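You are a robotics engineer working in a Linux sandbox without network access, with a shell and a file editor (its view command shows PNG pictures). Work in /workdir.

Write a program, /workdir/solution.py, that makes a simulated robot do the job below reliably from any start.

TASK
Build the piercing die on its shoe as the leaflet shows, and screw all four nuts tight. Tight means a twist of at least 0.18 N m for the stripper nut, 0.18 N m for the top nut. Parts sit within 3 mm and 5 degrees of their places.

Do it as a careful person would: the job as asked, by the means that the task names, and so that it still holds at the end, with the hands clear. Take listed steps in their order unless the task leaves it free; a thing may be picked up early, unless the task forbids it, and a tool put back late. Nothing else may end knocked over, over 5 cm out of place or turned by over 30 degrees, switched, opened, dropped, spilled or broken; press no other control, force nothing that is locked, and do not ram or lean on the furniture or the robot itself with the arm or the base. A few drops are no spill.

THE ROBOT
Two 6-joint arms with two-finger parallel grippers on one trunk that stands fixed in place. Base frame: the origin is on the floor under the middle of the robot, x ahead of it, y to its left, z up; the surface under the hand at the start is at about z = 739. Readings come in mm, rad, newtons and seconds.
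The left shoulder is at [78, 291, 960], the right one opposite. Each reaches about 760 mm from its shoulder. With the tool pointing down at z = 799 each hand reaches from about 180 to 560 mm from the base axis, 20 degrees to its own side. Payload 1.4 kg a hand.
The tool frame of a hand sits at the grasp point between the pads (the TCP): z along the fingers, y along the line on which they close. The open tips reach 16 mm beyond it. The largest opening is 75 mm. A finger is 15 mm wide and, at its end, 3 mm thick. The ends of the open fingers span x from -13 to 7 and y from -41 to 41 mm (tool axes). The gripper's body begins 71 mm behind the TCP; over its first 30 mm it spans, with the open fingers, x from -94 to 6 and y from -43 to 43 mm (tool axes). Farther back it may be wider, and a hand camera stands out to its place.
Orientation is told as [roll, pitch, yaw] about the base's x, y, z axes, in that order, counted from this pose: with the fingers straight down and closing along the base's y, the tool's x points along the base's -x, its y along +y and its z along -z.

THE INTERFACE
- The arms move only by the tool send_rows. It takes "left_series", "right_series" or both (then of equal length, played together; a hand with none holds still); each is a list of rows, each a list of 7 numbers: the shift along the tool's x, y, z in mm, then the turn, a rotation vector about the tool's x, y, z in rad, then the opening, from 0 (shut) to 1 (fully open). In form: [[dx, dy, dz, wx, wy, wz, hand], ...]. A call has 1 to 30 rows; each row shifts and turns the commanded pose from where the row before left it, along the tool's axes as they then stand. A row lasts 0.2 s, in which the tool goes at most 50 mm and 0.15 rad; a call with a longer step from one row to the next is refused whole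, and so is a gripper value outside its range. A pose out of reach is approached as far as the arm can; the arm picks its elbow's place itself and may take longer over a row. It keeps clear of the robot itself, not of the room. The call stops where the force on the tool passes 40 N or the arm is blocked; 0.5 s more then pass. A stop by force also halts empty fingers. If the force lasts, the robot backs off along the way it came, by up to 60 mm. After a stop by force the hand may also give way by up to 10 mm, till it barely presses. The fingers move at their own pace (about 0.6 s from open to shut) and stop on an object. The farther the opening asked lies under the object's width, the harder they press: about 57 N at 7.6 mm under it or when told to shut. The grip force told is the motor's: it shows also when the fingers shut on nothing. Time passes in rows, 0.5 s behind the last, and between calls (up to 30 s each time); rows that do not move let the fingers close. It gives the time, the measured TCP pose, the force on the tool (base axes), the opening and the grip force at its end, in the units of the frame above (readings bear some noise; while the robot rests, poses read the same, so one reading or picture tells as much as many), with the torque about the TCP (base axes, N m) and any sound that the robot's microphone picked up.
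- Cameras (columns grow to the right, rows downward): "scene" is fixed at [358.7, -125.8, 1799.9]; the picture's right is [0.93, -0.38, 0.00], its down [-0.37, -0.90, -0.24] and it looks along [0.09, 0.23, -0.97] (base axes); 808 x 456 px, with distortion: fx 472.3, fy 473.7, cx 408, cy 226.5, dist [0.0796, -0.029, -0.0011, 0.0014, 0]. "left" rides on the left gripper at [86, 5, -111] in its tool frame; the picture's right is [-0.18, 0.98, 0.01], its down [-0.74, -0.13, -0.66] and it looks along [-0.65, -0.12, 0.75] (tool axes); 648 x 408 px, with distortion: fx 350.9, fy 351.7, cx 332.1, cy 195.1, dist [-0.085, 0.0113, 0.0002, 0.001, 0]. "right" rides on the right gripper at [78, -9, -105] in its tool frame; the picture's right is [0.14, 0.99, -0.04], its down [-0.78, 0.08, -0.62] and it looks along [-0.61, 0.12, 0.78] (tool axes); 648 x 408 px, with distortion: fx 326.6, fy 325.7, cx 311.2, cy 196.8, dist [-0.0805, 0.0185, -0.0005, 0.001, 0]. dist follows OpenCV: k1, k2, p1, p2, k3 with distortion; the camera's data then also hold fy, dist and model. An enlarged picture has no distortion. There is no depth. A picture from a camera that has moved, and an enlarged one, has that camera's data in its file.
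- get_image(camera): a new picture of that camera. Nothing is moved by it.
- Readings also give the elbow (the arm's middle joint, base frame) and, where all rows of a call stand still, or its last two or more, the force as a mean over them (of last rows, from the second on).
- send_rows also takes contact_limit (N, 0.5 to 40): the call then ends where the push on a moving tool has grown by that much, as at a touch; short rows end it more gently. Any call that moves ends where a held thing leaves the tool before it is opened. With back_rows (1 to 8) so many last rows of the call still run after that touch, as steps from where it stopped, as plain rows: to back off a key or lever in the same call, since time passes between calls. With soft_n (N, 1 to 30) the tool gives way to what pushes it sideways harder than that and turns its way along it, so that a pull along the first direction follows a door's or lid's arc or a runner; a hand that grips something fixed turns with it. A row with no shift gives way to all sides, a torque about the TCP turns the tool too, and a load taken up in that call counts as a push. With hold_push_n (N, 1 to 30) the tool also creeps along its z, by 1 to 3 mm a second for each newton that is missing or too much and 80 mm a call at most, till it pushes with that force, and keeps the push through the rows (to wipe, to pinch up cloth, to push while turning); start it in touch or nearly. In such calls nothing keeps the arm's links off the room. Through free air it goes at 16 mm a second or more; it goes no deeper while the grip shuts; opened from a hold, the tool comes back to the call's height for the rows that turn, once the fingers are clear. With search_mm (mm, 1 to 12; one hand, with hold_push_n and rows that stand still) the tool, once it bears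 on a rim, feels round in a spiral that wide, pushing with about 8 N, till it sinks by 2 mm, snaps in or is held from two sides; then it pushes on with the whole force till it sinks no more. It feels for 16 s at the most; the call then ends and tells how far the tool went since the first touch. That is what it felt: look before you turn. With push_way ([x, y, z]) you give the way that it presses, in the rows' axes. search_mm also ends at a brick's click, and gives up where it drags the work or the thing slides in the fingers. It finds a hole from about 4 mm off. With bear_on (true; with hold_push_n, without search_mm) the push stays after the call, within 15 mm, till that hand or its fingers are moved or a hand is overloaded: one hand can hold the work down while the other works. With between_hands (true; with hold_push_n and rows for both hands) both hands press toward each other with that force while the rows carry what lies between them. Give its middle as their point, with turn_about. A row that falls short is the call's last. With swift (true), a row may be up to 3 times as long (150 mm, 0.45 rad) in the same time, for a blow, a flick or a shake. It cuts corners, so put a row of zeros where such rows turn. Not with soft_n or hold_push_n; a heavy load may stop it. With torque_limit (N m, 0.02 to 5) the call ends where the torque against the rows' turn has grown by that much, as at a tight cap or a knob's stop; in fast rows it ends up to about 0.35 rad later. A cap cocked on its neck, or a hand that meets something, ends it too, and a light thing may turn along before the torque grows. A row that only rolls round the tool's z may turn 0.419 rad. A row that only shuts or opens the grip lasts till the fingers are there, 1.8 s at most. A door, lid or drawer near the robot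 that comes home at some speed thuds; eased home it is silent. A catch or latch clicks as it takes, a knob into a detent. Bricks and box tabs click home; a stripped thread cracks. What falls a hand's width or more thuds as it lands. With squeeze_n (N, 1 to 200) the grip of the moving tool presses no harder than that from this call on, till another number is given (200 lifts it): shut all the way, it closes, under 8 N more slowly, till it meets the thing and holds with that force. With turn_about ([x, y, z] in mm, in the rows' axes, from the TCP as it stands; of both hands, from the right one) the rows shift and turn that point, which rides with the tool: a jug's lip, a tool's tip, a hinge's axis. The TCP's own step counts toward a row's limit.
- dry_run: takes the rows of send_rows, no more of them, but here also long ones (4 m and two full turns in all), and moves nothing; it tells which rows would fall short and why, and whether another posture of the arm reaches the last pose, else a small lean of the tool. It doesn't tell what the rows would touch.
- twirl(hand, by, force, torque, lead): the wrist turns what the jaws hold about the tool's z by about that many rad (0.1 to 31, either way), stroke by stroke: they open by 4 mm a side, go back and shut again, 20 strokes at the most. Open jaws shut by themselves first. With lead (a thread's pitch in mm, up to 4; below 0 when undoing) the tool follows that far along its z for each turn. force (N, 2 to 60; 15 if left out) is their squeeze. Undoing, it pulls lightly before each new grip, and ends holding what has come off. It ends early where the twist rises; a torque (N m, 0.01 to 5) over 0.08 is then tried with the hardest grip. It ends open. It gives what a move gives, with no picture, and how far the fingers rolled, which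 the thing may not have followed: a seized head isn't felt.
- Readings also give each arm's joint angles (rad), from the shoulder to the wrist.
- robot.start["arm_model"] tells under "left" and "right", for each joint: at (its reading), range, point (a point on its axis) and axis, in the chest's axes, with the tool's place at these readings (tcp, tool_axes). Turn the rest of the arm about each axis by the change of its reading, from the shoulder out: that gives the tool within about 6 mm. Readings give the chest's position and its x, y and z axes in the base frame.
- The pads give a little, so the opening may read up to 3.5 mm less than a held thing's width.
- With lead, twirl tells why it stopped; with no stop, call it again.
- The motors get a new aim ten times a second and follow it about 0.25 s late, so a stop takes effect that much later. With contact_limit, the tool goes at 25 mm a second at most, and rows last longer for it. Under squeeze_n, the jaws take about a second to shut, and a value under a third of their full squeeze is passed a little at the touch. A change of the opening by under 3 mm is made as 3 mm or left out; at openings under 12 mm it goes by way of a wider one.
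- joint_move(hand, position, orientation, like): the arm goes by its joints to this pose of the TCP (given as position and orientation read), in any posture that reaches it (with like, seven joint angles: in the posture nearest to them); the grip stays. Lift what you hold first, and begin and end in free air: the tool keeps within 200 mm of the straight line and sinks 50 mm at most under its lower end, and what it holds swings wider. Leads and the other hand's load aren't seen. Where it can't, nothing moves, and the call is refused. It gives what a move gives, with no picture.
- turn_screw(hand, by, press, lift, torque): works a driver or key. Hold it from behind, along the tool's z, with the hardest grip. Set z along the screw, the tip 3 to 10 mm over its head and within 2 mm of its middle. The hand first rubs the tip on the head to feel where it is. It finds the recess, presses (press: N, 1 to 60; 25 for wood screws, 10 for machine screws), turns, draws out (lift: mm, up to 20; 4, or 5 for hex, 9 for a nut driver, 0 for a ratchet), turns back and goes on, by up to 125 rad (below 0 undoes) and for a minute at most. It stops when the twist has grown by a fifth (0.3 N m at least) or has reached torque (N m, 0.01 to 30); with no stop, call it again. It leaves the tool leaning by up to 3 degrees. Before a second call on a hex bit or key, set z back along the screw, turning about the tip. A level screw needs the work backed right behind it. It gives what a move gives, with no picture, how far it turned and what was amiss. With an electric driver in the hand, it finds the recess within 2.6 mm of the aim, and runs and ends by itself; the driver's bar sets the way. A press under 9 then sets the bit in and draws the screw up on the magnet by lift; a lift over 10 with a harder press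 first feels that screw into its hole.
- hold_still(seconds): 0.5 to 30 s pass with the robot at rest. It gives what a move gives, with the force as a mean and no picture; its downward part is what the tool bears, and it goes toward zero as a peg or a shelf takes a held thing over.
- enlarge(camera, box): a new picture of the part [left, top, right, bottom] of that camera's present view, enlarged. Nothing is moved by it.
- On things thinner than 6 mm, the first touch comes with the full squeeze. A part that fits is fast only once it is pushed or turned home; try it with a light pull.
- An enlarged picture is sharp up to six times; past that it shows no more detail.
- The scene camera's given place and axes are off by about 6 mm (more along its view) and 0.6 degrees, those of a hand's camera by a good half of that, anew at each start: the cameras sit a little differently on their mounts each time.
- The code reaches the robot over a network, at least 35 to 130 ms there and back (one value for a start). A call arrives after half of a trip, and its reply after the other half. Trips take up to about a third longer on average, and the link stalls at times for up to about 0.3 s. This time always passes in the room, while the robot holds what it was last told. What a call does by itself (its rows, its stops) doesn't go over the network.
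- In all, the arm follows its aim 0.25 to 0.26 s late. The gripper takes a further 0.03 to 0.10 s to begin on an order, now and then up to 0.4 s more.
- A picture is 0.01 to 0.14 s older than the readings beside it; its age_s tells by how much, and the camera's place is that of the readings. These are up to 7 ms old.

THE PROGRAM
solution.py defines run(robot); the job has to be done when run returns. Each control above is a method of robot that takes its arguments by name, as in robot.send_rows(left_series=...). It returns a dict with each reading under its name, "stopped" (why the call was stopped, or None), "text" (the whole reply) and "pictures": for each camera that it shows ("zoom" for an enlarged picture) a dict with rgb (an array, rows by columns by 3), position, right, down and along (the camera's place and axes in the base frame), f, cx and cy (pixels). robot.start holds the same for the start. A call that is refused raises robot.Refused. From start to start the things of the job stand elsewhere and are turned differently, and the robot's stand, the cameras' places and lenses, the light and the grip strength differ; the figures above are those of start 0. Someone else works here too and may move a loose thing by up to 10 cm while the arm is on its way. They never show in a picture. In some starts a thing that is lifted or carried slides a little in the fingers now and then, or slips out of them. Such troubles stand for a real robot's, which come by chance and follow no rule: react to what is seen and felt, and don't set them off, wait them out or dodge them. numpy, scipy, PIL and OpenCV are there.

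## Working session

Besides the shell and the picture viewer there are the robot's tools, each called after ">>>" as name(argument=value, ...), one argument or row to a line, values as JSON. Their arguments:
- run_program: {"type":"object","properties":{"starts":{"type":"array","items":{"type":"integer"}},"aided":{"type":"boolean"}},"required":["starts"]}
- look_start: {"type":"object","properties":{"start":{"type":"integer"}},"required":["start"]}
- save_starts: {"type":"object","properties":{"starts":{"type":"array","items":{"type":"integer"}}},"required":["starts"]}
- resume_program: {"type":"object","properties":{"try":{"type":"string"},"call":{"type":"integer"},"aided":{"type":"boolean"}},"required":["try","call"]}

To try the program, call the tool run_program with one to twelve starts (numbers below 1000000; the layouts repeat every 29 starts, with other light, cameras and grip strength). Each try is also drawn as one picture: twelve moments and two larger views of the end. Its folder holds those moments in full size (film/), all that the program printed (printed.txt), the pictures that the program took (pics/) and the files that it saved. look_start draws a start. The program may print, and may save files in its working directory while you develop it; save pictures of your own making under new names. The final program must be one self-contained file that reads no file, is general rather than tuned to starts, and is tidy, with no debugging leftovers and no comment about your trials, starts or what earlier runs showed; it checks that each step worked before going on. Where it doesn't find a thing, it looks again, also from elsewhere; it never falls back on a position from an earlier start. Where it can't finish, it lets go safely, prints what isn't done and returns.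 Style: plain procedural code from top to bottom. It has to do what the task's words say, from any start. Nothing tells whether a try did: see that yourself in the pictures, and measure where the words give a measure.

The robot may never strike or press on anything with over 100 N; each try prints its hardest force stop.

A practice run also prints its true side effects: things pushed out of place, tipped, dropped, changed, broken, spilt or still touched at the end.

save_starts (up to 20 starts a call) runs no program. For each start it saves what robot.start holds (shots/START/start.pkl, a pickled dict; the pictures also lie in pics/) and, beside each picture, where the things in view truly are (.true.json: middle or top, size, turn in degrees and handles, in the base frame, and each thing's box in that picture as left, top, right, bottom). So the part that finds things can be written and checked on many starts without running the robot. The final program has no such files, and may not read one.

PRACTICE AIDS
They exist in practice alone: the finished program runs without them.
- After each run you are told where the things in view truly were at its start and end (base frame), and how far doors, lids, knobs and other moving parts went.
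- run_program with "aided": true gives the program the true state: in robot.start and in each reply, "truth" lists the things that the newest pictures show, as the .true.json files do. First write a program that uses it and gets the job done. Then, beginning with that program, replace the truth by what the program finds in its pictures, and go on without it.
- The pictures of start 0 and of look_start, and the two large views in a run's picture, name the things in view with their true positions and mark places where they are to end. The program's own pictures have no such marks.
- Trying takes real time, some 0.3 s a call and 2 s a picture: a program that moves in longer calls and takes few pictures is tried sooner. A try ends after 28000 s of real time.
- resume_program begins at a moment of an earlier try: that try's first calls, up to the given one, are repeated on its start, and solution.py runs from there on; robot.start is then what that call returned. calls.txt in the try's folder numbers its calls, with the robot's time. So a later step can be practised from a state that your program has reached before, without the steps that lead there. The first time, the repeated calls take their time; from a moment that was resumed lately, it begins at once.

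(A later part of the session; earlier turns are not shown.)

```bash
cd /workdir && cat src/55_survey.py src/60_plan.py
```

```text
# ---------------------------------------------------------- finding things

PLAN_GRAIN = 1.25


def plan_of(view):
    """The view's edges as seen from straight above, as if all lay on the bench, and the plan's corner."""
    if 'plan' not in view.levels:
        eye = view.pose[:3, 3]
        coarse = 4 * PLAN_GRAIN
        grid = lambda xs, ys: np.stack(np.broadcast_arrays(xs[None, :], ys[:, None], world.table), -1)
        xs, ys = np.arange(100, 900, coarse), np.arange(-700, 700, coarse)
        points = grid(xs, ys)
        seen = length(points - eye) < 2 * (eye[2] - world.table)
        seen[seen] = in_sight(view, points[seen])
        column, row, width, height = cv2.boundingRect(seen.astype(np.uint8))
        seen = np.kron(cv2.erode(seen.astype(np.uint8), None)[row:row + height, column:column + width], np.ones((4, 4), np.float32))
        corner = np.array([xs[column], ys[row]]) - 1.5 * PLAN_GRAIN
        points = grid(*(start + PLAN_GRAIN * np.arange(4 * count) for start, count in zip(corner, (width, height))))
        blur = int(np.clip(.6 * PLAN_GRAIN * view.lens[0, 0] / (eye[2] - world.table), 1, 4))
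        image = sample(smoothed(view, blur), pixels(view.lens, carry(inverse(view.pose), points)))
        view.levels['plan'] = edge_field(image) * seen[..., None], corner
    return view.levels['plan']


def resting(form, lean):
    """The pose of a shape that stands (0), lies (a quarter turn) or is upside down (a half) on level 0."""
    pose = frame(axes=rotation([0, lean, 0])) @ frame(-form.top * world.scale / 2 * UP)
    return shifted(pose, (form.solids[:, 2].max() * abs(np.sin(lean)) + form.top / 2 * abs(np.cos(lean))) * world.scale * UP)


def peaks(scores, count, apart):
    """Rows and columns of the highest scores that lie some cells apart."""
    found = []
    while len(found) < count and scores.max() > .1:
        row, column = np.unravel_index(scores.argmax(), scores.shape)
        cv2.circle(scores, (int(column), int(row)), apart, 0, -1)
        found.append((row, column))
    return found


def match_face(view, form, lean, level, count):
    """The poses on a level at which the outline of a shape's upper face matches a view best."""
    field, corner = plan_of(view)
    eye, rest = view.pose[:3, 3], resting(form, lean)
    points, ways = model_edges(form, carry(inverse(rest), 1e4 * UP), .5)
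    points, ways = carry(rest, points * world.scale), ways @ rest[:3, :3].T
    face = abs(ways[:, 2]) < .8
    height = np.median(points[face, 2])
    face &= abs(points[:, 2] - height) < 3.5
    zoom = (eye[2] - world.table) / (eye[2] - level - height)
    grain = max(PLAN_GRAIN, zoom * length(points[face, :2]).max() / 20)
    field = cv2.resize(field, None, fx=PLAN_GRAIN / grain, fy=PLAN_GRAIN / grain, interpolation=cv2.INTER_AREA)
    field = np.pad(cv2.GaussianBlur(field, (0, 0), .7), ((21, 21), (21, 21), (0, 0)))
    yaws = [0.] if form.circular and abs(np.sin(lean)) < .1 else np.arange(56 if lean else 28) * np.pi / 28
    scores = []
    for yaw in yaws:
        axes = rotation(yaw * UP)[:2].T
        columns, rows = np.round(points[face] @ axes * zoom / grain + 21).astype(int).T
        template = np.zeros((43, 43, 2), np.float32)
        np.add.at(template, (rows, columns), -doubled(ways[face] @ axes) / face.sum())
        scores.append(cv2.matchTemplate(field, template, cv2.TM_CCORR))
    turns, poses = np.argmax(scores, 0), []
    for row, column in peaks(np.max(scores, 0) * grain / PLAN_GRAIN, count, 8):
        place = corner + (np.array([column, row]) + .5) * grain - PLAN_GRAIN / 2
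        poses.append(upright(np.r_[eye[:2] + (place - eye[:2]) / zoom, level], yaws[turns[row, column]]) @ rest)
    return poses


def match_post(view, form, level, count):
    """The poses on a level at which a tall round shape matches a view best, sought on rings round the camera."""
    field, corner = plan_of(view)
    field = cv2.GaussianBlur(field, (0, 0), 1.2)
    eye = view.pose[:3, 3]
    turns = np.exp(1j * (np.arctan2(view.pose[1, 2], view.pose[0, 2]) + np.arange(-2, 2, .008))).astype(np.complex64)
    radii = np.arange(0, 1.5 * (eye[2] - level), 2.5)
    flat = lambda points: (points[:, 0] + 1j * points[:, 1]) * (eye[2] - world.table) / (eye[2] - points[:, 2])
    scores = []
    for ring, radius in enumerate(radii):
        if ring % 10 == 0:
            points, ways = model_edges(form, np.array([-radius - 12, 0, eye[2] - level]) / world.scale, 6)
        at = points * world.scale + [radius, 0, level]
        places = (np.outer(flat(at), turns) + complex(*(eye[:2] - corner))) / PLAN_GRAIN
        edges = sample(field, np.dstack([places.real, places.imag])).view(np.complex64)[..., 0]
        scores.append(-(np.exp(-2j * np.angle(flat(at + .01 * ways) - flat(at))) @ edges / turns ** 2).real / len(at))
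    places = [radii[row] * turns[column] for row, column in peaks(np.array(scores), count, 7)]
    return [frame([eye[0] + place.real, eye[1] + place.imag, level]) for place in places]


def has_colour(view, thing):
    """Whether a thing is as much redder than green, and greener than blue, as its material makes it."""
    places, normals = edge_pixels(view, thing.pose, *visible_edges(view, thing, thing.pose, [], 2))
    if len(places) < 20:
        return False
    per_mm = view.lens[0, 0] / length(thing.pose[:3, 3] - view.pose[:3, 3])
    colours = sample(smoothed(view, 1), (places - 2.5 * per_mm * normals)[None])[0]
    red, green, blue = colours[colours.max(1) <= max(235, np.percentile(colours.max(1), 20))].T
    tint = np.median(np.array([red - green, green - blue]) / (red + green + blue + 20), 1)
    low, high = TINTS[thing.shape.material]
    return np.all((tint > low) & (tint < high))


def appraise(view, edges, thing, sway):
    """Fits a proposed thing to a view, and notes how well it agrees (worth) and how large it seems (size)."""
    thing.worth, thing.size = 0, 1
    if not has_colour(view, thing):
        return
    if max(thing.shape.radius, thing.shape.top) > 30:
        thing.pose = at_height(search_picture(edges, thing, 16, grain=1.5), view, thing.pose[2, 3])
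    fit = fit_thing([edges], thing, [4, 4, .3, sway, sway, .06], (4, 2, 1))
    if fit.share > .5 and fit.count > 40:
        thing.pose, thing.worth = fit.pose, (fit.share - .45) ** 2 * fit.count
        if thing.shape.material == 'brass':
            free = fit_thing([edges], thing, [30, 30, 30, .01, .01, .02], (1.5, 1))
            thing.size = length(fit.pose[:3, 3] - view.pose[:3, 3]) / length(free.pose[:3, 3] - view.pose[:3, 3])


def at_height(pose, view, height):
    """The pose moved to a height along a view's line of sight."""
    sight = pose[:3, 3] - view.pose[:3, 3]
    return shifted(pose, sight * (height - pose[2, 3]) / sight[2])


def candidates(views, kind, rests, sway=.01):
    """Things of a kind that the views show in any of the rests (lean and level), the surest first."""
    form, found = SHAPES[kind], []
    for view in views:
        edges = red_outline(view, 1.2 * (view.pose[2, 3] - world.table)) if form.material == 'red' else view
        for lean, level in rests:
            post = form.top > 3 * form.radius and not lean
            for pose in match_post(edges, form, level, 4) if post else match_face(edges, form, lean, level, 8):
                found.append(new_thing(kind, pose))
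                appraise(view, edges, found[-1], sway)
    groups = []
    for thing in sorted((thing for thing in found if thing.worth > .3), key=lambda thing: -thing.worth):
        for other in groups:
            shift = middle_of(thing) - middle_of(other)
            if length(shift) < 15 and abs(shift[2]) < 5 and abs(lean_of(thing.pose) - lean_of(other.pose)) < .5:
                other.worth += thing.worth
                other.pose = shifted(other.pose, shift * thing.worth / other.worth)
                other.size += (thing.size - other.size) * thing.worth / other.worth
                break
        else:
            groups.append(thing)
    return sorted((thing for thing in groups if .93 < thing.size < 1.04), key=lambda thing: -thing.worth)


def view_over(place, height=165., tilt=0., arm=None, turn=0.):
    """Takes a hand to where its camera sees a place, with about that tilt and turned by about that much either way."""
    arm = arm or min(arms.values(), key=lambda arm: length(place - SHOULDERS[arm.hand]))
    poses = np.array([upright(place, yaw) for yaw in YAWS])[:, None] @ [viewpoint(arm, np.zeros(3), 0, tilt, height) for tilt in TILTS]
    turns = abs(wrapped(YAWS - (yaw_of(arm.pose) if turn else .5 * bearing(arm, place))))
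    costs = pose_costs(arm, poses, 0, 0, obstacles(arm.held)) + 8 * (turns[:, None] - turn) ** 2 + 15 * (TILTS - tilt) ** 2
    park(other_arm(arm))
    if np.isinf(costs).all():
        goal = viewpoint(arm, place, bearing(arm, place), .8, height + 40)
    else:
        goal = poses[np.unravel_index(costs.argmin(), costs.shape)]
    arm.grip = 0.
    travel(arm, goal)
    return arm


def bench_places(shift):
    xs = np.arange(300, 640, 110) + shift
    return [np.array([x, y + shift, world.table]) for y, order in ((-360, 1), (-90, -1), (90, 1), (360, -1)) for x in xs[::order]]


def places_round(place):
    """Where to look for something that was at a place: there, round it, and then all over the bench."""
    near = [place] + [place + 130 * way for way in PRISM_FACES[:16:3]]
    return [np.r_[np.clip(spot[:2], [230, -520], [680, 520]), world.table] for spot in near] + bench_places(0)


def move_die(base, pose):
    shoe = pose @ inverse(base.seat)
    for thing in fitted():
        thing.pose = shoe @ thing.seat


def match_die(view, base):
    """Seeks the die in a view by the part that the next one goes on; tells whether it is there."""
    start, fits = base.pose, []
    for error in (-.06, 0, .06):
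        for pose in match_face(view, base.shape, 0, start[2, 3] + error * (view.pose[2, 3] - start[2, 3]), 3):
            move_die(base, upright(pose[:3, 3], yaw_of(start) + wrapped(yaw_of(pose) - yaw_of(start), np.pi)))
            fits.append(fit_thing([view], base, [20, 20, 20, .05, .05, .06], (8, 4, 2, 1)))
    best = max((fit for fit in fits if fit.count > 100), key=lambda fit: (fit.share - .5) * fit.count, default=None)
    seen = best is not None and best.share > .56
    move_die(base, level(at_height(best.pose, view, start[2, 3])) if seen else start)
    return seen


def find_die(base, arm=None):
    for place in places_round(base.pose[:3, 3]):
        with suppress(Unfinished):
            if match_die(whole_view(view_over(place, 200, arm=arm)), base):
                return
    raise Unfinished('the %s is not to be seen' % base.kind)


def shoe_in_scene():
    """Seeks the shoe with the scene camera; tells whether it shows."""
    scene = make_view(world.robot.start['pictures']['scene'])
    places = pixels(scene.lens, carry(inverse(scene.pose), [(x, y, world.table) for x in (200, 680) for y in (-280, 300)]))
    box = np.clip(np.r_[places.min(0), places.max(0)], 0, scene.rgb.shape[1::-1] * 2).astype(int)
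    return match_die(make_view(world.robot.enlarge(camera='scene', box=box.tolist())['pictures']['zoom']), world.shoe)


def get_bearings():
    """Finds the shoe and calibrates both arms on it, anew if it has been moved meanwhile."""
    for attempt in range(3):
        for arm in arms.values():
            park(arm)
        if attempt == 2 or not shoe_in_scene():
            find_die(world.shoe)
        before, world.sightings = world.shoe.pose, []
        if all(calibrate(arm) for arm in arms.values()):
            measured, world.shoe.pose = world.shoe.pose, before
            if attempt == 2 or not shoe_in_scene() or length(difference(before, world.shoe.pose)[:2]) < 8:
                world.shoe.pose = measured
                return
    raise Unfinished('the cameras on the hands do not make out the shoe')


def lacking(kind):
    return next(len(step.places) for step in STEPS if step.kind == kind) - len(loose(kind) + fitted(kind))


def level_under(place):
    """The height of the highest known thing at a place, else that of the bench."""
    covers = [cover_of(thing) for thing in world.things]
    return max([world.table] + [pose[2, 3] + solids[0, 6] for pose, solids in covers if beside(carry(inverse(pose), place), solids[0]) < 2])


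def take_note(kind, thing):
    """Enters a thing in the list; a rack is entered together with the parts in it, the stripper plate with its stand."""
    if kind in RACKS:
        world.things += [new_thing(kind, thing.pose @ frame([x, 0, PERCHES[kind] * world.scale])) for x in solids_of(thing)[1:3, 0]]
        thing = new_thing('rack', thing.pose)
    elif kind in PERCHES:
        world.things.append(new_thing('stand', shifted(thing.pose, (world.table - thing.pose[2, 3]) * UP)))
    world.things.append(thing)


def survey():
    """Finds the parts in views of the whole bench. Of things that look alike, those of the right size count."""
    views = []
    for shift in (0, -55):
        for place in bench_places(shift):
            with suppress(Unfinished):
                views.append(whole_view(view_over(place)))
        world.things = [world.shoe]
        found = [(kind, thing) for kind in (step.kind for step in STEPS) for thing in
                 candidates(views, RACKS.get(kind, kind), [(0, world.table + (kind not in RACKS) * PERCHES.get(kind, 0) * world.scale)])]
        for kind, thing in sorted(found, key=lambda entry: max(entry[1].size - .98, 0) / .012 - np.log(entry[1].worth)):
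            thing.pose = level(thing.pose)
            if thing.worth > 8 and all(level_under(thing.pose[:3, 3] + 7 * way) == world.table for way in PRISM_FACES[::4]):
                if lacking(kind):
                    take_note(kind, thing)
                elif kind.endswith('nut'):
                    thing.kind = 'stranger'
                    world.things.append(thing)
        if not any(lacking(step.kind) for step in STEPS):
            break
    places = [thing.pose[:3, 3] for thing in world.things if thing.kind != 'stranger']
    world.bench = (places @ PRISM_FACES[:16].T).max(0)


def lying_about(view, kind, place, lost, sway):
    """Things of a kind, not known yet, that a view shows in any rest on the bench or on the things near a place."""
    form = SHAPES[kind]
    leans = np.array([0, 1, 2])[:3 if kind.endswith('nut') else 2 if form.waist else 1] * np.pi / 2
    perch = world.table + PERCHES.get(kind, 0) * world.scale
    levels = {level_under(place + [x, y, 0]) for x in range(-60, 61, 15) for y in range(-60, 61, 15)} | {world.table, perch}
    levels = {round((level - world.table) / 6): level for level in sorted(levels, reverse=True)}.values()
    things = []
    for thing in candidates([view], kind, [(lean, level) for lean in leans for level in levels], sway):
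        middle, foot = middle_of(thing), box_corners(thing)[:, 2].min()
        perched = kind in PERCHES and lean_of(thing.pose) < .2 and abs(foot - perch) < 4
        supported = abs(foot - level_under(middle)) < 6 + 20 * sway or perched and (not lost or length(middle - middle_of(lost)) < 130)
        if supported and all(length(middle - middle_of(other)) > 18 for other in world.things if other.shape is form):
            things.append(thing)
    return things


def settled(thing):
    """The thing, set exactly on the face on which it nearly rests."""
    rest = upright((0, 0, 0), yaw_of(thing.pose)) @ resting(thing.shape, round(2 * lean_of(thing.pose) / np.pi) * np.pi / 2)
    turn = difference(thing.pose, rest)[3:]
    if length(turn) < .1:
        thing.pose = turned(thing.pose, turn, middle_of(thing))
    return thing


def seek(kind, lost):
    """Looks for a part, first where it was lost, and makes sure of it by a close look from another side."""
    for place in places_round(middle_of(lost or world.shoe)):
        with suppress(Unfinished):
            for guess in lying_about(whole_view(view_over(place)), kind, place, lost, .01)[:2]:
                middle = middle_of(guess)
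                arm = view_over(middle, 60 + top_of(guess) - middle[2], .3, turn=.7)
                for thing in lying_about(look(arm, box_corners(guess, 25)), kind, middle, lost, .1)[:1]:
                    if thing.worth > 4 and length(middle_of(thing) - middle) < 20:
                        world.things.append(settled(thing))
                        return
    raise Unfinished('a %s is not to be found' % kind)

# ---------------------------------------------------------- choosing grasps

TILTS = np.radians(np.arange(-45, 61, 5))
YAWS = np.radians(np.arange(0, 360, 10))
HALF_TURN = upright((0, 0, 0), np.pi)


def grasp_frames(grip):
    """The tool's poses in a part's frame for one of its grips, by yaw and tilt."""
    x, y, height, _, closing = grip
    yaws = YAWS if closing is None else [closing, closing + np.pi]
    tilted = np.array([frame(axes=tool_axes(0, tilt)) @ frame(-TIP - [6 * np.sin(tilt), 0, 0]) for tilt in TILTS])
    return np.array([upright(np.array([x, y, height]) * world.scale, yaw) for yaw in yaws])[:, None] @ tilted


def off_bench(points):
    """How far points lie outside the stretch of bench on which the parts were laid out."""
    return (points @ PRISM_FACES[:16].T - world.bench).max(-1)


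def pose_costs(arm, poses, opening, rise, things):
    """How awkward each pose is, and the same one higher by rise; infinite where it cannot be taken."""
    margin = np.minimum(joint_margin(arm, poses), joint_margin(arm, shifted(poses, rise * UP)))
    room, far_room, overhang = np.zeros((3, *margin.shape))
    balls = hand_points(arm, opening)
    body, fingers = balls[balls[:, 3] > 0], balls[balls[:, 3] == 0]
    usable = (margin > .015) & (poses[..., 2, :3] @ TIP + poses[..., 2, 3] > world.table - .5)
    far_room[usable] = clearance(poses[usable], body, things)
    usable = far_room > 0
    room[usable] = clearance(shifted(poses[usable], 3 * UP), fingers, things, bench=False)
    points = body[:, :3] @ poses[usable][:, :3, :3].transpose(0, 2, 1) + poses[usable][:, None, :3, 3]
    overhang[usable] = ((off_bench(points) + body[:, 3] - .6 * (points[..., 2] - world.table)) * (points[..., 0] > 300)).max(1)
    costs = 6 * np.exp(-margin / .07) + 10 * np.exp(-room / 2.5) + 6 * np.exp(-far_room / 6) + np.clip(overhang / 15 - 3, 0, 4)
    return np.where(room > .5, costs + world.variety * world.chance.random(costs.shape), np.inf)


def clockwise_room(costs):
    """How far the hand can turn clockwise from each yaw."""
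    free = np.array([np.roll(costs < 9, count, 0) for count in range(len(YAWS))])
    return np.cumprod(free, 0)[1:].sum(0) * YAWS[1]


def lift_for(thing):
    """How far a part is drawn straight up when it is taken."""
    return 37 if thing.kind in ('guide pillar', 'headed punch') else 15


def best_grasp(thing, goal, rise, fetching=False):
    """The hand and grasp with which a thing is best taken to a goal and lowered onto it by rise, or None."""
    best = None
    form = thing.shape
    for rank, grip in enumerate(form.grips + form.handles * fetching):
        frames = grasp_frames(grip)
        width = grip[3] * world.scale
        opening = min(FULL_OPENING, width + 18)
        for arm in arms.values():
            taking = pose_costs(arm, thing.pose @ frames, opening, lift_for(thing), world.things) + min(rank, 1)
            taking += np.where(fetching | (TILTS > -.2), 6 * (TILTS - .1) ** 2, np.inf) + world.variety * world.chance.random()
            for end in [] if np.isinf(taking).all() else [goal] if form.circular else [goal, goal @ HALF_TURN]:
                giving = pose_costs(arm, end @ frames, width + 3, rise, obstacles(thing))
                if thing.kind.endswith('nut') and not fetching:
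                    sweep = clockwise_room(giving)
                    giving = np.where(sweep > 1, giving + 8 * np.exp(-sweep), np.inf)
                total = giving + (taking.min(0) if form.circular else taking)
                give, tilt = np.unravel_index(total.argmin(), total.shape)
                hold = frames[taking[:, tilt].argmin() if form.circular else give, tilt]
                if total.min() < (best.cost if best else np.inf):
                    best = Record(cost=total.min(), arm=arm, thing=thing, frame=hold, width=width, opening=opening,
                                  goal=end @ frames[give, tilt] @ inverse(hold))
    return best


def best_strokes(nut):
    """The hand, its pose from the nut's foot and the sweep with which a nut is best turned."""
    grip = nut.shape.grips[0]
    frames = grasp_frames(grip)
    plans = []
    for arm in arms.values():
        costs = pose_costs(arm, shifted(frames, nut.pose[:3, 3] - 6 * UP), grip[3] * world.scale + 9, 22, obstacles(nut))
        sweeps = clockwise_room(costs)
        worth = sweeps - 3 * (TILTS - .15) ** 2
        best = np.unravel_index(worth.argmax(), worth.shape)
        plans.append(Record(worth=worth[best], arm=arm, frame=frames[best], sweep=sweeps[best]))
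    return max(plans, key=lambda plan: plan.worth)


def free_spots(thing, radius=0.):
    """Upright poses on the bench at which a thing, or a disc of that radius, keeps clear of all others, and their room."""
    long, wide, corner = np.maximum(solids_of(thing)[0, 2:5], radius)
    places = np.array([(x, y, world.table) for x in range(280, 560, 20) for y in range(-340, 350, 20)])
    places = places[off_bench(places) < 10 - long / 3]
    poses = np.array([upright(place, yaw) for place in places for yaw in YAWS[:1 if thing.shape.circular or radius else 18:3]])
    rim = np.vstack([outline(0, 0, long * part, wide * part, corner * part, 0, 8)[0] for part in (1, .5)])
    room = clearance(poses, np.c_[rim, np.zeros(len(rim))], obstacles(thing), bench=False)
    return poses[room > 8], room[room > 8]


def best_spot(arm):
    """Where the held part is best put down."""
    spots, room = free_spots(arm.held)
    turns = np.array([upright((0, 0, 0), yaw) for yaw in YAWS[::6 if arm.held.shape.circular else 18]])
    poses = spots[:, None] @ turns
    costs = pose_costs(arm, poses @ inverse(arm.hold), arm.width + 18, 15, obstacles(arm.held))
    costs += ((length(spots[:, :2, 3] - [370, 0]) - 6 * room) / 50)[:, None]
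    if np.isinf(costs).all():
        raise Unfinished('there is no room to put the %s down' % arm.held.kind)
    return poses[np.unravel_index(costs.argmin(), costs.shape)]


def best_relay(thing, goal, rise):
    """A grasp that takes a thing to a free spot from which it can be taken to its goal, or None."""
    spots, room = free_spots(thing)
    costs = length(spots[:, :2, 3] - [370, 0]) - 6 * room + 40 * abs(spots[:, 1, 0])
    start, best = thing.pose, None
    for _ in range(25):
        if not np.isfinite(costs).any() or best and best.cost < 14:
            break
        spot = spots[costs.argmin()]
        costs[(length(spots[:, :2, 3] - spot[:2, 3]) < 50) & (spots[:, 0, 0] == spot[0, 0])] = np.inf
        first = best_grasp(thing, spot, 15, True)
        thing.pose = spot
        second = first and best_grasp(thing, goal, rise)
        thing.pose = start
        if second and (not best or first.cost + second.cost < best.cost):
            first.cost += second.cost
            best = first
    return best


def best_tumble(thing):
    """A grasp that gives a fallen part a quarter turn toward upright, or else takes it to where that can be done; or None."""
    waist, width = np.array(thing.shape.waist) * world.scale
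    tall, upside_down = thing.shape.top > 30, lean_of(thing.pose) > 2.4
    opening = min(FULL_OPENING, width + 18)
    point = carry(thing.pose, waist * UP)
    height = point[2] - box_corners(thing)[:, 2].min()
    frames = shifted(grasp_frames((0, 0, 0, 0, 0))[0], -min(4.5, height - 2.5) * UP)
    yaws = YAWS if upside_down else yaw_of(thing.pose) + np.array([0, np.pi])
    takes = np.array([upright(point, yaw) for yaw in yaws])[:, None] @ frames
    spots = np.array([spot @ upright((0, 0, 0), yaw) for spot in free_spots(thing, 15 + waist / 2)[0][::3] for yaw in YAWS[::3]])
    leans = np.arctan2(thing.pose[0, 2] * np.cos(yaws) + thing.pose[1, 2] * np.sin(yaws), thing.pose[2, 2])
    left = abs(abs(wrapped(leans[:, None, None] + TILTS[:, None] - TILTS)) - upside_down * np.pi / 2)
    left = np.where(left < (.05 if tall else .28 if upside_down else .45), 12 * left, np.inf)
    plans = []
    for arm in arms.values():
        taking = pose_costs(arm, takes, opening, 15, world.things)
        gives, moves = (shifted(spots[:, None] @ frames, (rise + 3) * UP) for rise in (max(waist, width / 2 * upside_down), height))
        giving, moving = (pose_costs(arm, poses, opening, 15, obstacles(thing)) + length(spots[:, None, :2, 3] - [400, 0]) / 100
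                          for poses in (gives, moves))
        total = taking[:, :, None] + giving.min(0) + left
        yaw, first, last = np.unravel_index(total.argmin(), total.shape)
        plans.append((total.min(), arm, takes[yaw, first], gives[giving[:, last].argmin(), last]))
        later = (moving[:, :, None] + giving.min(0) + left[:, None]).min((2, 3))
        total = taking[:, None] + moving + later[:, :, None] + 6 * TILTS ** 2 + 5
        yaw, spot, tilt = np.unravel_index(total.argmin(), total.shape)
        plans.append((total.min(), arm, takes[yaw, tilt], moves[spot, tilt]))
    cost, arm, take, give = min(plans, key=lambda plan: plan[0])
    if np.isfinite(cost):
        return Record(cost=cost, arm=arm, thing=thing, frame=inverse(thing.pose) @ take, width=width, opening=opening,
                      goal=give @ inverse(take) @ thing.pose)
```

```bash
cd /workdir && cat src/70_handle.py src/80_job.py; cat dev/hooks.py dev/ed.py dev/sh.py; cat solution.py
```

```text
# --------------------------------------------------------- handling parts

HOME = 1.7


def steer(arm, goal, tolerance=1.5, tries=3):
    """Brings the tool itself, not only its aim, to a goal nearby; gives how far off it stays."""
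    for attempt in range(tries):
        miss = difference(arm.pose, goal)
        if length(miss[:3]) < tolerance and length(miss[3:]) < .012 * tolerance or attempt and length(arm.force) > 25:
            break
        glide(arm, stepped(arm.aim, miss * (.7 if attempt else 1)))
    return length(difference(arm.pose, goal)[:3])


def lower(arm, distance, step=4.):
    glide(arm, shifted(arm.aim, -distance * UP), step, rest=2)


def push_of(arm):
    return arm.force[2] - arm.tare


def ease(arm, force):
    """Takes back the push on the work till it is at most that."""
    for _ in range(4):
        if push_of(arm) > force:
            lower(arm, -max(2, (push_of(arm) - force + 2) / 1.5))


def rise_over(arm, thing):
    """Draws the fingers straight up till they are clear of a thing."""
    rise = top_of(thing) + 20 - carry(arm.pose, TIP)[2]
    glide(arm, within_reach(arm, shifted(arm.aim, max(rise, 10) * UP)))


def let_go(arm, thing, gap=7.):
    arm.held = None
    ease(arm, 5)
    set_grip(arm, arm.width + gap)
    rise_over(arm, thing)


def clear_enough(fit, thing):
    """Whether a fit shows the thing; bright rods mirror their surroundings and show less of their outline."""
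    return fit.count > 12 and fit.share > (.22 if thing.kind in RACKS else .38)


def measure(arm, thing, spread, reach, about=None):
    """Looks for a thing near its expected pose and fits its edges."""
    view = look_at(arm, thing, box_corners(thing, reach + 2))
    start = search_picture(view, thing, reach, grain=.5 if thing.shape.radius < 30 else .8)
    return fit_thing([view], thing, spread, start=start, about=about)


def locate(arm, thing, reach):
    """Measures a thing that lies free."""
    found = measure(arm, thing, [reach, reach, 3, 1e-4, 1e-4, .1], reach)
    if not clear_enough(found, thing):
        raise Missing(thing)
    thing.pose = found.pose


def grip_part(grasp):
    """Brings the fingers round a part by sight and shuts them."""
    arm, thing = grasp.arm, grasp.thing
    park(other_arm(arm))
    over = top_of(thing) - carry(thing.pose @ grasp.frame, TIP)[2]
    arm.grip = grasp.opening
    travel(arm, shifted(thing.pose @ grasp.frame, (over + 30) * UP))
    for reach, height in ((22, over + 5), (5, 0)):
        locate(arm, thing, reach)
        steer(arm, within_reach(arm, shifted(thing.pose @ grasp.frame, height * UP)), 2.5)
    with suppress(Missing):
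        locate(arm, thing, 5)
    if steer(arm, thing.pose @ grasp.frame, 1.4, 8) > 3:
        rise_over(arm, thing)
        raise Unfinished('the fingers do not get round the %s' % thing.kind)
    hold = inverse(arm.pose) @ thing.pose
    set_grip(arm, 0, squeeze_n=200)
    if not -5 < arm.opening - grasp.width < 2 or arm.opening < .5 * grasp.width:
        set_grip(arm, grasp.opening)
        rise_over(arm, thing)
        raise Missing(thing)
    arm.held, arm.hold, arm.width, arm.tare = thing, between_pads(hold, grasp), grasp.width, 0.


def lift_part(arm):
    glide(arm, shifted(arm.aim, lift_for(arm.held) * UP), 8, rest=2)
    check_hold(arm)


def between_pads(hold, grasp):
    """A part's pose in the tool's frame once the pads have closed on it and lined it up."""
    point = carry(grasp.frame, TIP)
    normal = hold[:3, :3] @ grasp.frame[:3, 1]
    hold = turned(hold, np.cross(normal, [0, 1, 0]), carry(hold, point))
    return shifted(hold, [0, -carry(hold, point)[1], 0])


def eye_of(arm):
    return (arm.pose @ arm.mount)[:3, 3]


def hold_at(arm, pose):
    arm.hold, arm.held.pose = inverse(arm.pose) @ pose, pose


def check_hold(arm):
    """Looks at the held part and takes note where it has slid or swung in the fingers."""
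    thing, pads = arm.held, arm.pose @ frame([0, 0, 12])
    view = look_at(arm, thing, box_corners(thing, 8))
    grain = .5 if thing.shape.radius < 30 else .8
    found = fit_thing([view], thing, [.7, .7, .7, .01, .015, .01], start=search_picture(view, thing, 4, grain=grain), about=pads)
    if found.share < .55:
        expected = thing.pose
        for swung in (0, -.12, .12, -.25, .25):
            thing.pose = turned(expected, swung * pads[:3, 1], pads[:3, 3])
            other = fit_thing([view], thing, [2, .7, 2, .02, .06, .02], start=search_picture(view, thing, 9, grain=grain), about=pads)
            found = other if other.share > found.share + .05 else found
        thing.pose = expected
    ends = carry(inverse(thing.pose), box_corners(thing))
    before, after = (carry(pose, ends) - eye_of(arm) for pose in (thing.pose, found.pose))
    if clear_enough(found, thing) and length(np.cross(after, unit(before))).max() > .5:
        sight = unit(pads[:3, 3] - eye_of(arm))
        slid = carry(found.pose @ inverse(thing.pose), pads[:3, 3]) - pads[:3, 3]
        hold_at(arm, shifted(found.pose, -.8 * (slid @ sight) * sight))


def set_down(arm, goal):
    """Lowers the held part onto the bench till it bears, and lets go."""
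    thing = arm.held
    lowest = carry(goal @ inverse(thing.pose), box_corners(thing))[:, 2].min()
    travel(arm, shifted(goal @ inverse(arm.hold), (world.table + 14 - lowest) * UP))
    lower(arm, 3)
    arm.tare = arm.force[2]
    for _ in range(9):
        if push_of(arm) < 5:
            lower(arm, 4)
    check_hold(arm)
    if lean_of(thing.pose) < .2:
        hold_at(arm, level(thing.pose))
    let_go(arm, thing, 18)


def sight_die(arm, base, reach=7.):
    """Measures the part that the next one goes on, and with it all that is built so far."""
    move_die(base, level(base.pose))
    found = measure(arm, base, [reach, reach, 3, .006, .006, .004 * reach], reach)
    if clear_enough(found, base):
        move_die(base, found.pose)
    return clear_enough(found, base)


def reach_die(arm, base, goal):
    """Takes the hand to a pose, given as a function, from which it sees the die; seeks the die if it does not."""
    for _ in range(2):
        travel(arm, goal())
        if sight_die(arm, base, 18):
            return
        find_die(base, arm)
    raise Unfinished('the %s does not show from the hand' % base.kind)


def approach(arm, base, entry):
    """Carries the held part over its place, by way of stops at the side if it hides the die."""
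    over = lambda: shifted(level(base.pose) @ entry @ inverse(arm.hold), 18 * UP)
    aside = 60 * (arm.held.shape.radius > 40) * np.sign(over()[:3, 1] @ (SHOULDERS[arm.hand] - over()[:3, 3]))
    reach_die(arm, base, lambda: over() @ frame([0, aside, 0]))
    check_hold(arm)
    if aside:
        steer(arm, over() @ frame([0, .6 * aside, 0]), tries=1)
        sight_die(arm, base)


def peck(arm, line, top, bottom, sway):
    """Lifts the part to a height on a line and sets it down along it, taking up the arm's slack from one side."""
    side = sway * np.cross(UP, unit((line[:3, 3] - SHOULDERS[arm.hand]) * [1, 1, 0]))
    lifted = shifted(arm.aim, max(0, line[2, 3] + top - 2 - arm.aim[2, 3]) * UP)
    path = [arm.aim, lifted, shifted(line, top * UP + side), shifted(line, (top - 4) * UP), shifted(line, bottom * UP)]
    play(arm, paced(path, 6, .1), 2)


def miss_of(arm, base, seat):
    """The move that would take the held part to its seat, by sight."""
    sight_die(arm, base)
    check_hold(arm)
    return difference(arm.held.pose, base.pose @ seat)


def on_axis(arm, miss):
    """A miss, with the doubt along the line of sight used to bring the part as near to its axis as may be."""
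    sight = unit(arm.held.pose[:3, 3] - eye_of(arm))
    return miss[:3] - np.clip(miss[:2] @ sight[:2] / (sight[:2] @ sight[:2] + .01), -4, 4) * sight


def push_home(arm, base, seat, push):
    """Slides the held part down to its seat, no harder than it takes; gives what it still misses."""
    for force in sorted({min(push, limit) for limit in (8, 16, 24, 30)}):
        for _ in range(14):
            if push_of(arm) > force:
                break
            lack = difference(base.pose @ seat, arm.held.pose)[2]
            lower(arm, np.clip(max(lack + 2, (force + 2 - push_of(arm)) / 1.8), 2, 3 + (32 - push_of(arm)) / 4))
        if force > 20:
            ease(arm, 15)
        miss = miss_of(arm, base, seat)
        if -on_axis(arm, miss)[2] < HOME:
            break
    return miss


def insert(arm, base, seat, entry, push):
    """Sets the held part on its place again and again, corrected by sight, and slides it down wherever it sinks in."""
    thing = arm.held
    miss = difference(thing.pose, base.pose @ seat)
    caught = -miss[2] if length(miss[:2]) < 4 and -miss[2] < entry - 6 else entry
    if length(miss[:2]) > 4:
        lift_part(arm)
        approach(arm, base, seat @ frame(entry * UP))
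    line = stepped(base.pose @ seat @ inverse(arm.hold), difference(arm.pose, arm.aim))
    if thing.pose[2, 3] > (base.pose @ seat)[2, 3] + entry + 4:
        peck(arm, line, entry + 16, entry + 7, 3)
        arm.tare = arm.force[2]
        miss = miss_of(arm, base, seat)
        line = shifted(line, (miss[2] + entry + 7) * UP)
    depth, pushes = min(push, 10) / 2, 0
    for attempt in range(45):
        gain = max(.4, 1 / (1 + attempt / 2), 1 - 2.5 / (length(miss[:2]) + .1))
        turn = gain * miss[3:] * [.5, .5, 0 if thing.shape.circular else 1]
        line = shifted(turned(line, turn, carry(line, arm.hold[:3, 3])), gain * miss[:3] * [1, 1, 0])
        inside = caught < entry
        wobble = inside * .012 * (attempt % 3) * np.array([np.cos(2.4 * attempt), np.sin(2.4 * attempt), 0])
        pivot = carry(line, arm.hold[:3, 3]) + (entry - caught) * UP
        peck(arm, turned(line, wobble, pivot), caught + (5 if inside else 8), caught - depth, 0 if inside else 3)
        miss = miss_of(arm, base, seat)
        if thing.kind.endswith('nut'):
            if length(miss[:2]) < 1.2 and push_of(arm) > 3 and abs(miss[2] + entry) < 2.5:
                return
        elif -on_axis(arm, miss)[2] < caught - 2.5 and -miss[2] < caught - 1.5 and length(on_axis(arm, miss)[:2]) < 2:
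            miss, pushes = push_home(arm, base, seat, push), pushes + 1
            height = -on_axis(arm, miss)[2]
            if height < HOME + min(.2 * (pushes - 1), 1.5):
                return
            caught = height if height < entry - 6 else entry
        else:
            depth += np.clip((min(push, 10) - push_of(arm)) / 3, -2, 2)
        if thing.kind.endswith('nut'):
            depth += np.clip((push - push_of(arm)) / 3, -2, 2)
        sight = thing.pose[:3, 3] - eye_of(arm)
        slide = miss[:3] - on_axis(arm, miss) if caught < entry else (push_of(arm) > 2.5) * (miss[2] + entry - .3) * sight / sight[2]
        hold_at(arm, shifted(thing.pose, .5 * slide))
        miss[:3] -= .75 * slide
    raise Unfinished('the %s does not go onto its place' % thing.kind)


def height_on_axis(arm, thing, base, seat, highest):
    """Looks for a free part on the axis of its seat and gives how high over the seat it is."""
    thing.pose = base.pose @ seat
    corners = box_corners(thing, 8)
    view = look_at(arm, thing, np.vstack([corners, corners + highest * UP]))
    fits = [fit_thing([view], thing, [.1, .1, 30, .01, .01, .1], (2, 1.2, .8), shifted(thing.pose, rise * UP))
            for rise in np.arange(0, highest + 1, 3)]
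    found = max(fits, key=lambda fit: (fit.share - .2) * fit.count)
    offset = (inverse(thing.pose) @ found.pose)[:3, 3]
    if not clear_enough(found, thing) or length(offset[:2]) > 2.5:
        raise Missing(thing)
    thing.pose = found.pose
    return offset[2]


def inspect(arm, thing, base, seat, entry):
    """Makes sure, by a look from another side, that a part that was let go is home."""
    view_over(carry(base.pose @ seat, thing.shape.top * world.scale * UP), 55, .3, arm, .9)
    if not sight_die(arm, base, 12):
        find_die(base, arm)
    try:
        height = height_on_axis(arm, thing, base, seat, 9)
    except Missing:
        height = np.inf
    if height > 2.3 and height_on_axis(arm, thing, base, seat, entry + 3) > 2.3:
        raise Unfinished('the %s does not go home' % thing.kind)


# -------------------------------------------------------------------- nuts

PITCH = 1.
TIGHT = .28


def swing(arm, nut, angle, sink=0., pace=.2):
    """Turns the hand about a nut's axis."""
    axis = nut.pose[:3, 3] + (arm.aim - arm.pose)[:3, 3]
    parts = gentle(3 + int(abs(angle) / pace))
    play(arm, [shifted(turned(arm.aim, part * angle * UP, axis), -part * sink * UP) for part in parts], 1, swift=True)


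def start_nut(arm, base, seat, entry, push):
    """Sets the held nut on its stud and turns it till it holds against a light pull."""
    nut = arm.held
    for _ in range(6):
        insert(arm, base, seat, entry, push)
        angles = np.arange(.1, 2.6, .1)
        poses = np.array([turned(arm.pose, -angle * UP, nut.pose[:3, 3]) for angle in angles])
        sweep = max(.8, .1 * np.cumprod(np.isfinite(pose_costs(arm, poses, arm.width, 0, obstacles(nut)))).sum() - .1)
        swing(arm, nut, -min(sweep, 1.6), pace=.12)
        lower(arm, -3 - max(0, push_of(arm)) / 1.5)
        miss = on_axis(arm, miss_of(arm, base, seat))
        if -miss[2] < entry + 1 and length(miss[:2]) < 1.5:
            lower(arm, 3)
            return
    raise Unfinished('the %s does not take its thread' % nut.kind)


def stroke(arm, nut, sweep, squeeze, pace):
    """Grips a nut, turns it clockwise and lets go; gives the twist at the end."""
    set_grip(arm, 0, 1, squeeze_n=squeeze)
    if abs(arm.opening - arm.width + 1) < 4:
        swing(arm, nut, -sweep, PITCH * sweep / (2 * np.pi), pace)
    twist = arm.torque[2]
    set_grip(arm, arm.width + 10, 1)
    return twist


def screw_down(nut, base, seat, entry):
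    """Runs a started nut down to its seat with a light grip and tightens it with a hard one; gives the hand that did it."""
    plan = best_strokes(nut)
    if plan.sweep < .6:
        raise Unfinished('there is no room to turn the %s' % nut.kind)
    arm, height, twists = plan.arm, entry - 1, []
    park(other_arm(arm))
    arm.width = nut.shape.grips[0][3] * world.scale
    arm.grip = arm.width + 10
    start = lambda: shifted(plan.frame, carry(base.pose @ seat, height * UP))
    reach_die(arm, base, lambda: shifted(start(), 25 * UP))
    steer(arm, shifted(start(), 15 * UP), 2)
    snug = False
    try:
        for _ in range(int(80 / plan.sweep)):
            sight_die(arm, base)
            seen = height_on_axis(arm, nut, base, seat, entry + 2)
            height = np.clip(height + .3 * (seen - height), 0, entry)
            steer(arm, turned(start(), snug * (.7 - plan.sweep) * UP, nut.pose[:3, 3]), 2.2)
            twist = stroke(arm, nut, .55, 60, .08) if snug else stroke(arm, nut, plan.sweep, 30, .2)
            twists.append(twist)
            twist -= np.clip(np.median(twists), 0, .08)
            if snug and twist > TIGHT and seen < 3:
                return arm
            snug, height = twist > .14, max(0, height - PITCH * plan.sweep / (2 * np.pi))
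            back = (yaw_of(start()) - yaw_of(arm.pose) + .5) % (2 * np.pi) - .5
            swing(arm, nut, back + snug * (.7 - plan.sweep), pace=.25)
    finally:
        rise_over(arm, nut)
    raise Unfinished('the %s does not come tight' % nut.kind)

# ----------------------------------------------------------------- the job

def shift_part(grasp):
    grip_part(grasp)
    lift_part(grasp.arm)
    set_down(grasp.arm, grasp.goal)


def choose_grasp(kind, goal, rise):
    """The best grasp on a loose part of a kind; one that has fallen over is first stood up, one that lies awkwardly brought nearer."""
    for thing in loose(kind):
        if lean_of(thing.pose) > .6:
            tumble = thing.shape.waist and best_tumble(thing)
            if not tumble:
                raise Unfinished('a fallen %s cannot be stood up' % kind)
            shift_part(tumble)
            raise Missing(thing)
    for _ in range(3):
        on_die = [thing for thing in loose(kind) if beside(carry(inverse(world.shoe.pose), middle_of(thing)), solids_of(world.shoe)[0]) < 5]
        things = on_die or loose(kind)
        grasps = [grasp for grasp in (best_grasp(thing, goal, rise) for thing in things) if grasp]
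        best = min(grasps, key=lambda grasp: grasp.cost, default=None)
        if best and best.cost < 9 + world.variety:
            break
        relays = [grasp for grasp in (best_relay(thing, goal, rise) for thing in things) if grasp]
        relay = min(relays, key=lambda grasp: grasp.cost, default=None)
        if not relay or best and best.cost < relay.cost + 3:
            break
        shift_part(relay)
        best = None
    if not best:
        raise Unfinished('no %s can be reached' % kind)
    return best


def fit_part(step, place):
    """Takes a part to its place on the die, screws it tight if it is a nut, and checks that it is home."""
    base = fitted(step.base)[0]
    home = frame(np.array([place, 0, step.home]) * world.scale)
    entry = (step.entry - step.home) * world.scale
    short = 3.5 * (step.kind == 'headed punch')     # a punch is held by its head and drops the last bit
    grasp = choose_grasp(step.kind, shifted(level(base.pose) @ home, short * UP), entry - short + 14)
    arm, thing = grasp.arm, grasp.thing
    seat = shifted(inverse(level(base.pose)) @ grasp.goal, -short * UP)
    nut, miss = step.kind.endswith('nut'), difference(thing.pose, base.pose @ seat)
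    if not (nut and length(miss[:2]) < 4 and -miss[2] < entry - 2):
        grip_part(grasp)
        try:
            (start_nut if nut else insert)(arm, base, shifted(seat, short * UP), entry - short, step.push)
        except Missing:
            if length(difference(thing.pose, base.pose @ seat)[:2]) > 10:
                raise
        let_go(arm, thing)
    if nut:
        arm = screw_down(thing, base, seat, entry)
    inspect(arm, thing, base, seat, entry)
    thing.seat = base.seat @ seat


def empty_hands():
    for arm in arms.values():
        if arm.held:
            set_down(arm, best_spot(arm))


def build(step, place):
    """Fits a part, seeking it when it is lost and trying in other ways when that fails."""
    lost, failures, trouble = None, 0, Unfinished('the %s keeps getting lost' % step.kind)
    for _ in range(24):
        world.variety = min(2. * failures, 4.)
        try:
            empty_hands()
            if lacking(step.kind) and (lost or not loose(step.kind)):
                seek(step.kind, lost)
            lost = None
            return fit_part(step, place)
        except Missing as missing:
            lost = missing.args[0]
            world.things = obstacles(lost)
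            failures += .2
        except Unfinished as failure:
            trouble, failures = failure, failures + 1
            if failures > 5:
                break
    raise trouble


def run(robot):
    start_up(robot)
    try:
        get_bearings()
        survey()
        for step in STEPS:
            base = fitted(step.base)[0]
            for place in sorted(step.places, key=lambda x: -carry(base.pose, [x, 0, 0])[0]):
                build(step, place)
        print('The die is built and its four nuts are tight.')
    except (Unfinished, robot.Refused) as trouble:
        left = ['%d x %s' % (len(step.places) - len(fitted(step.kind)), step.kind) for step in STEPS if len(fitted(step.kind)) < len(step.places)]
        print('Stopped because %s. Not fitted: %s.' % (trouble, ', '.join(left)))
    with suppress(Unfinished, Missing, robot.Refused):
        empty_hands()
    for arm in arms.values():
        with suppress(Unfinished, Missing, robot.Refused):
            park(arm)
# development hooks: logging, truth, pictures
import glob,pickle,time,os,sys,traceback
for _f in sorted(glob.glob(SRC+'/*.py')): exec(compile(open(_f).read(),_f,'exec'))
np.set_printoptions(precision=2,suppress=True,linewidth=200)
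from PIL import Image
D=Record(calls=0,log=None,truth={},clock=0,npic=0,save=True,t0=time.time(),lastreply=None,verbose=False)
def log(*a):
    if D.log is None: D.log=open('log.txt','w')
    print('[%d %.0f]'%(D.calls,D.clock),*[round(float(x),2) if isinstance(x,(float,np.floating)) else x for x in a],file=D.log,flush=True)
def deg(d): return np.r_[d[:3],np.degrees(d[3:])]
STD=('stopped','text','clock','chest position','chest axes','pictures','truth','arm_model')
class Wrap:
    def __init__(s,r): s.r=r;s.start=r.start;s.Refused=r.Refused
    def __getattr__(s,n):
        def f(**k):
            D.calls+=1
            r=getattr(s.r,n)(**k)
            D.clock=r.get('clock',D.clock)
            if 'truth' in r: D.truth=r['truth']
            ex={a:b for a,b in r.items() if a not in STD and not a.startswith(('left_','right_')) and 'joints allow' not in a}
            if 'left_position' in r: D.lastreply=r
            if r.get('stopped') or (ex and n not in('enlarge','get_image')): log('  !',n,r.get('stopped'),ex)
            return r
        return f
def draw(view,edges):
    im=(255*(view.rgb/255.)**.7).astype(np.uint8)
    for p in edges:
        q=np.round(p).astype(int)
        if 0<=q[0]<im.shape[1]-1 and 0<=q[1]<im.shape[0]-1: im[q[1]:q[1]+2,q[0]:q[0]+2]=(255,0,255)
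    return im
def sheet(ims,name,cols=3):
    ims=[cv2.resize(i,ims[0].shape[1::-1]) for i in ims]
    while len(ims)%cols: ims.append(ims[0]*0)
    Image.fromarray(np.vstack([np.hstack(ims[i:i+cols]) for i in range(0,len(ims),cols)])).save(name)
def snap(view,edges,label):
    D.npic+=1
    if D.save:
        os.makedirs('dbg',exist_ok=True)
        im=draw(view,edges);cv2.putText(im,'%d %s'%(D.npic,label),(4,14),0,.5,(255,255,0),1)
        cv2.imwrite('dbg/%04d.jpg'%D.npic,im[...,::-1],[1,88])
    return D.npic
_fit_thing=fit_thing
def fit_thing(views,thing,spread,*a,**k):
    f=_fit_thing(views,thing,spread,*a,**k)
    if getattr(D,'quiet',0): return f
    ids=[]
    for v in views:
        p,w=visible_edges(v,thing,f.pose,obstacles(thing),2.)
        ids.append(snap(v,edge_pixels(v,f.pose,p,w)[0] if len(p) else [],'%s %.2f'%(thing.kind,f.share)))
    log('   fit',ids,thing.kind,'share',f.share,f.count,'d',deg(difference(thing.pose,f.pose)))
    return f
_sight_fingers=sight_fingers
def sight_fingers(arm,views):
    f=_sight_fingers(arm,views)
    ids=[snap(v,edge_pixels(v,f.pose,*finger_edges(v.opening))[0],'fingers') for v in views]
    for v in views: v.levels={}
    if D.verbose: pickle.dump(views,open('fingers_%s.pkl'%arm.hand,'wb'))
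    log('fingers',arm.hand,ids,f.share,f.pose[:3,3],np.sqrt(np.diag(f.covariance))[:3]);return f
def checkpoint(name):
    w={k:v for k,v in vars(world).items() if k!='robot'}
    pickle.dump((w,arms),open('state_%s.pkl'%name,'wb'));log('CHECKPOINT',name,'call',D.calls)
def restore(robot,path):
    w,a=pickle.load(open(path,'rb'));vars(world).update(w,robot=robot);arms.update(a);cv2.setNumThreads(1)
def truth_pose(t): return upright(t['centre'][:2]+[t['foot_top_z'][0]],np.radians(t['yaw']))
def truth_things(tr):
    L=[new_thing(t['name'].replace('die shoe','shoe'),truth_pose(t)) for t in tr]
    for k in('guide pillar','headed punch'):
        a,b=[t.pose[:3,3] for t in L if t.kind==k]
        L.append(new_thing('rack',upright(np.r_[(a+b)[:2]/2,L[0].pose[2,3]],np.arctan2(*(a-b)[1::-1]))))
    return L
def guarded(f):
    def run(robot):
        try: f(Wrap(robot))
        except Exception: log(traceback.format_exc());print('EXC',traceback.format_exc().splitlines()[-1])
        log('end cpu',time.process_time(),'wall',time.time()-D.t0)
    return run

_travel=travel
def travel(arm,goal,*a,**k):
    _travel(arm,goal,*a,**k);log('   travel miss',deg(difference(goal,arm.pose)).round(1))
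_steer=steer
def steer(arm,goal,*a,**k):
    n=D.calls;_steer(arm,goal,*a,**k);log('   steer',D.calls-n,deg(difference(goal,arm.pose)).round(1))
def sub(path,old,new,cnt=1):
    path='/workdir/'+path
    s=open(path).read();assert old in s,(path,old);open(path,'w').write(s.replace(old,new,cnt))
def func(path,name,new):
    """replace top-level def name by new text (or append)"""
    import re
    path='/workdir/'+path;s=open(path).read()
    m=re.search(r'^def %s\(.*?(?=^\S|\Z)'%name,s[:],re.S|re.M)
    if m:
        i=m.start();j=re.search(r'^[^\s)]',s[i+1+s[i:].index('\n'):],re.M);j=len(s) if j is None else i+1+s[i:].index('\n')+j.start()
        s=s[:i]+(new.strip('\n')+('\n\n\n' if j<len(s) else '\n') if new else '')+s[j:]
    else: s=s.rstrip('\n')+'\n\n\n'+new.strip('\n')+'\n'
    open(path,'w').write(s)
import sys,cv2,numpy as np
# usage: sh.py cols run id id run id ...
cols=int(sys.argv[1]);ims=[]
for a in sys.argv[2:]:
    if 'start' in a: run=a;continue
    for i in (range(int(a.split('-')[0]),int(a.split('-')[1])+1) if '-' in a else [int(a)]):
        im=cv2.imread(f'/workdir/runs/{run}/dbg/{i:04d}.jpg');W,H=(648,408) if cols<4 else (486,306)
        s=min(W/im.shape[1],H/im.shape[0]);im=cv2.resize(im,None,fx=s,fy=s,interpolation=cv2.INTER_AREA)[:H,:W]
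        ims.append(np.pad(im,((0,H-im.shape[0]),(0,W-im.shape[1]),(0,0))))
while len(ims)%cols: ims.append(ims[0]*0)
cv2.imwrite('/workdir/tmp/a.png',np.vstack([np.hstack(ims[i:i+cols]) for i in range(0,len(ims),cols)]))
SRC='/workdir/src'
exec(open('/workdir/dev/hooks.py').read());exec(open('/workdir/tmp/exp.py').read())
@guarded
def run(robot):
    try: prelude(robot)
    except Unfinished: pass
    arm=arms['right'];log(deg(difference(arm.command,arm.reading)),joints_of('right',arm.command),joints_of('right',arm.reading),arm.offset,D.lastreply['text'][-300:])
    arm.command=arm.reading;arm.aim=arm.pose;arm.offset=np.zeros(6)
    for yaw,tilt,y,z in [(0,0,-150,760),(0,0,-150,790),(0,0,-150,820),(0,0,-150,850),(0,0,-150,900),(0,.5,-150,760),(0,0,0,900),(0,0,0,790),(1.57,0,-150,760),(1.57,0,-150,820),(1.57,0,-300,760),(-1.57,0,-300,760),(0,0,-300,760),(0,0,-300,860),(0,0,-300,940),(0,0,-450,780),(0,0,-520,780)]:
        cmd=arm.command;xs=np.arange(320,90,-10)
        rows=[row_to(arm,frame([x,y,z],tool_axes(yaw,tilt))) for x in xs];arm.command=cmd
        r=robot.r.dry_run(right_series=rows);log(yaw,tilt,y,z,r['text'][:170].replace('\n',' '))
```

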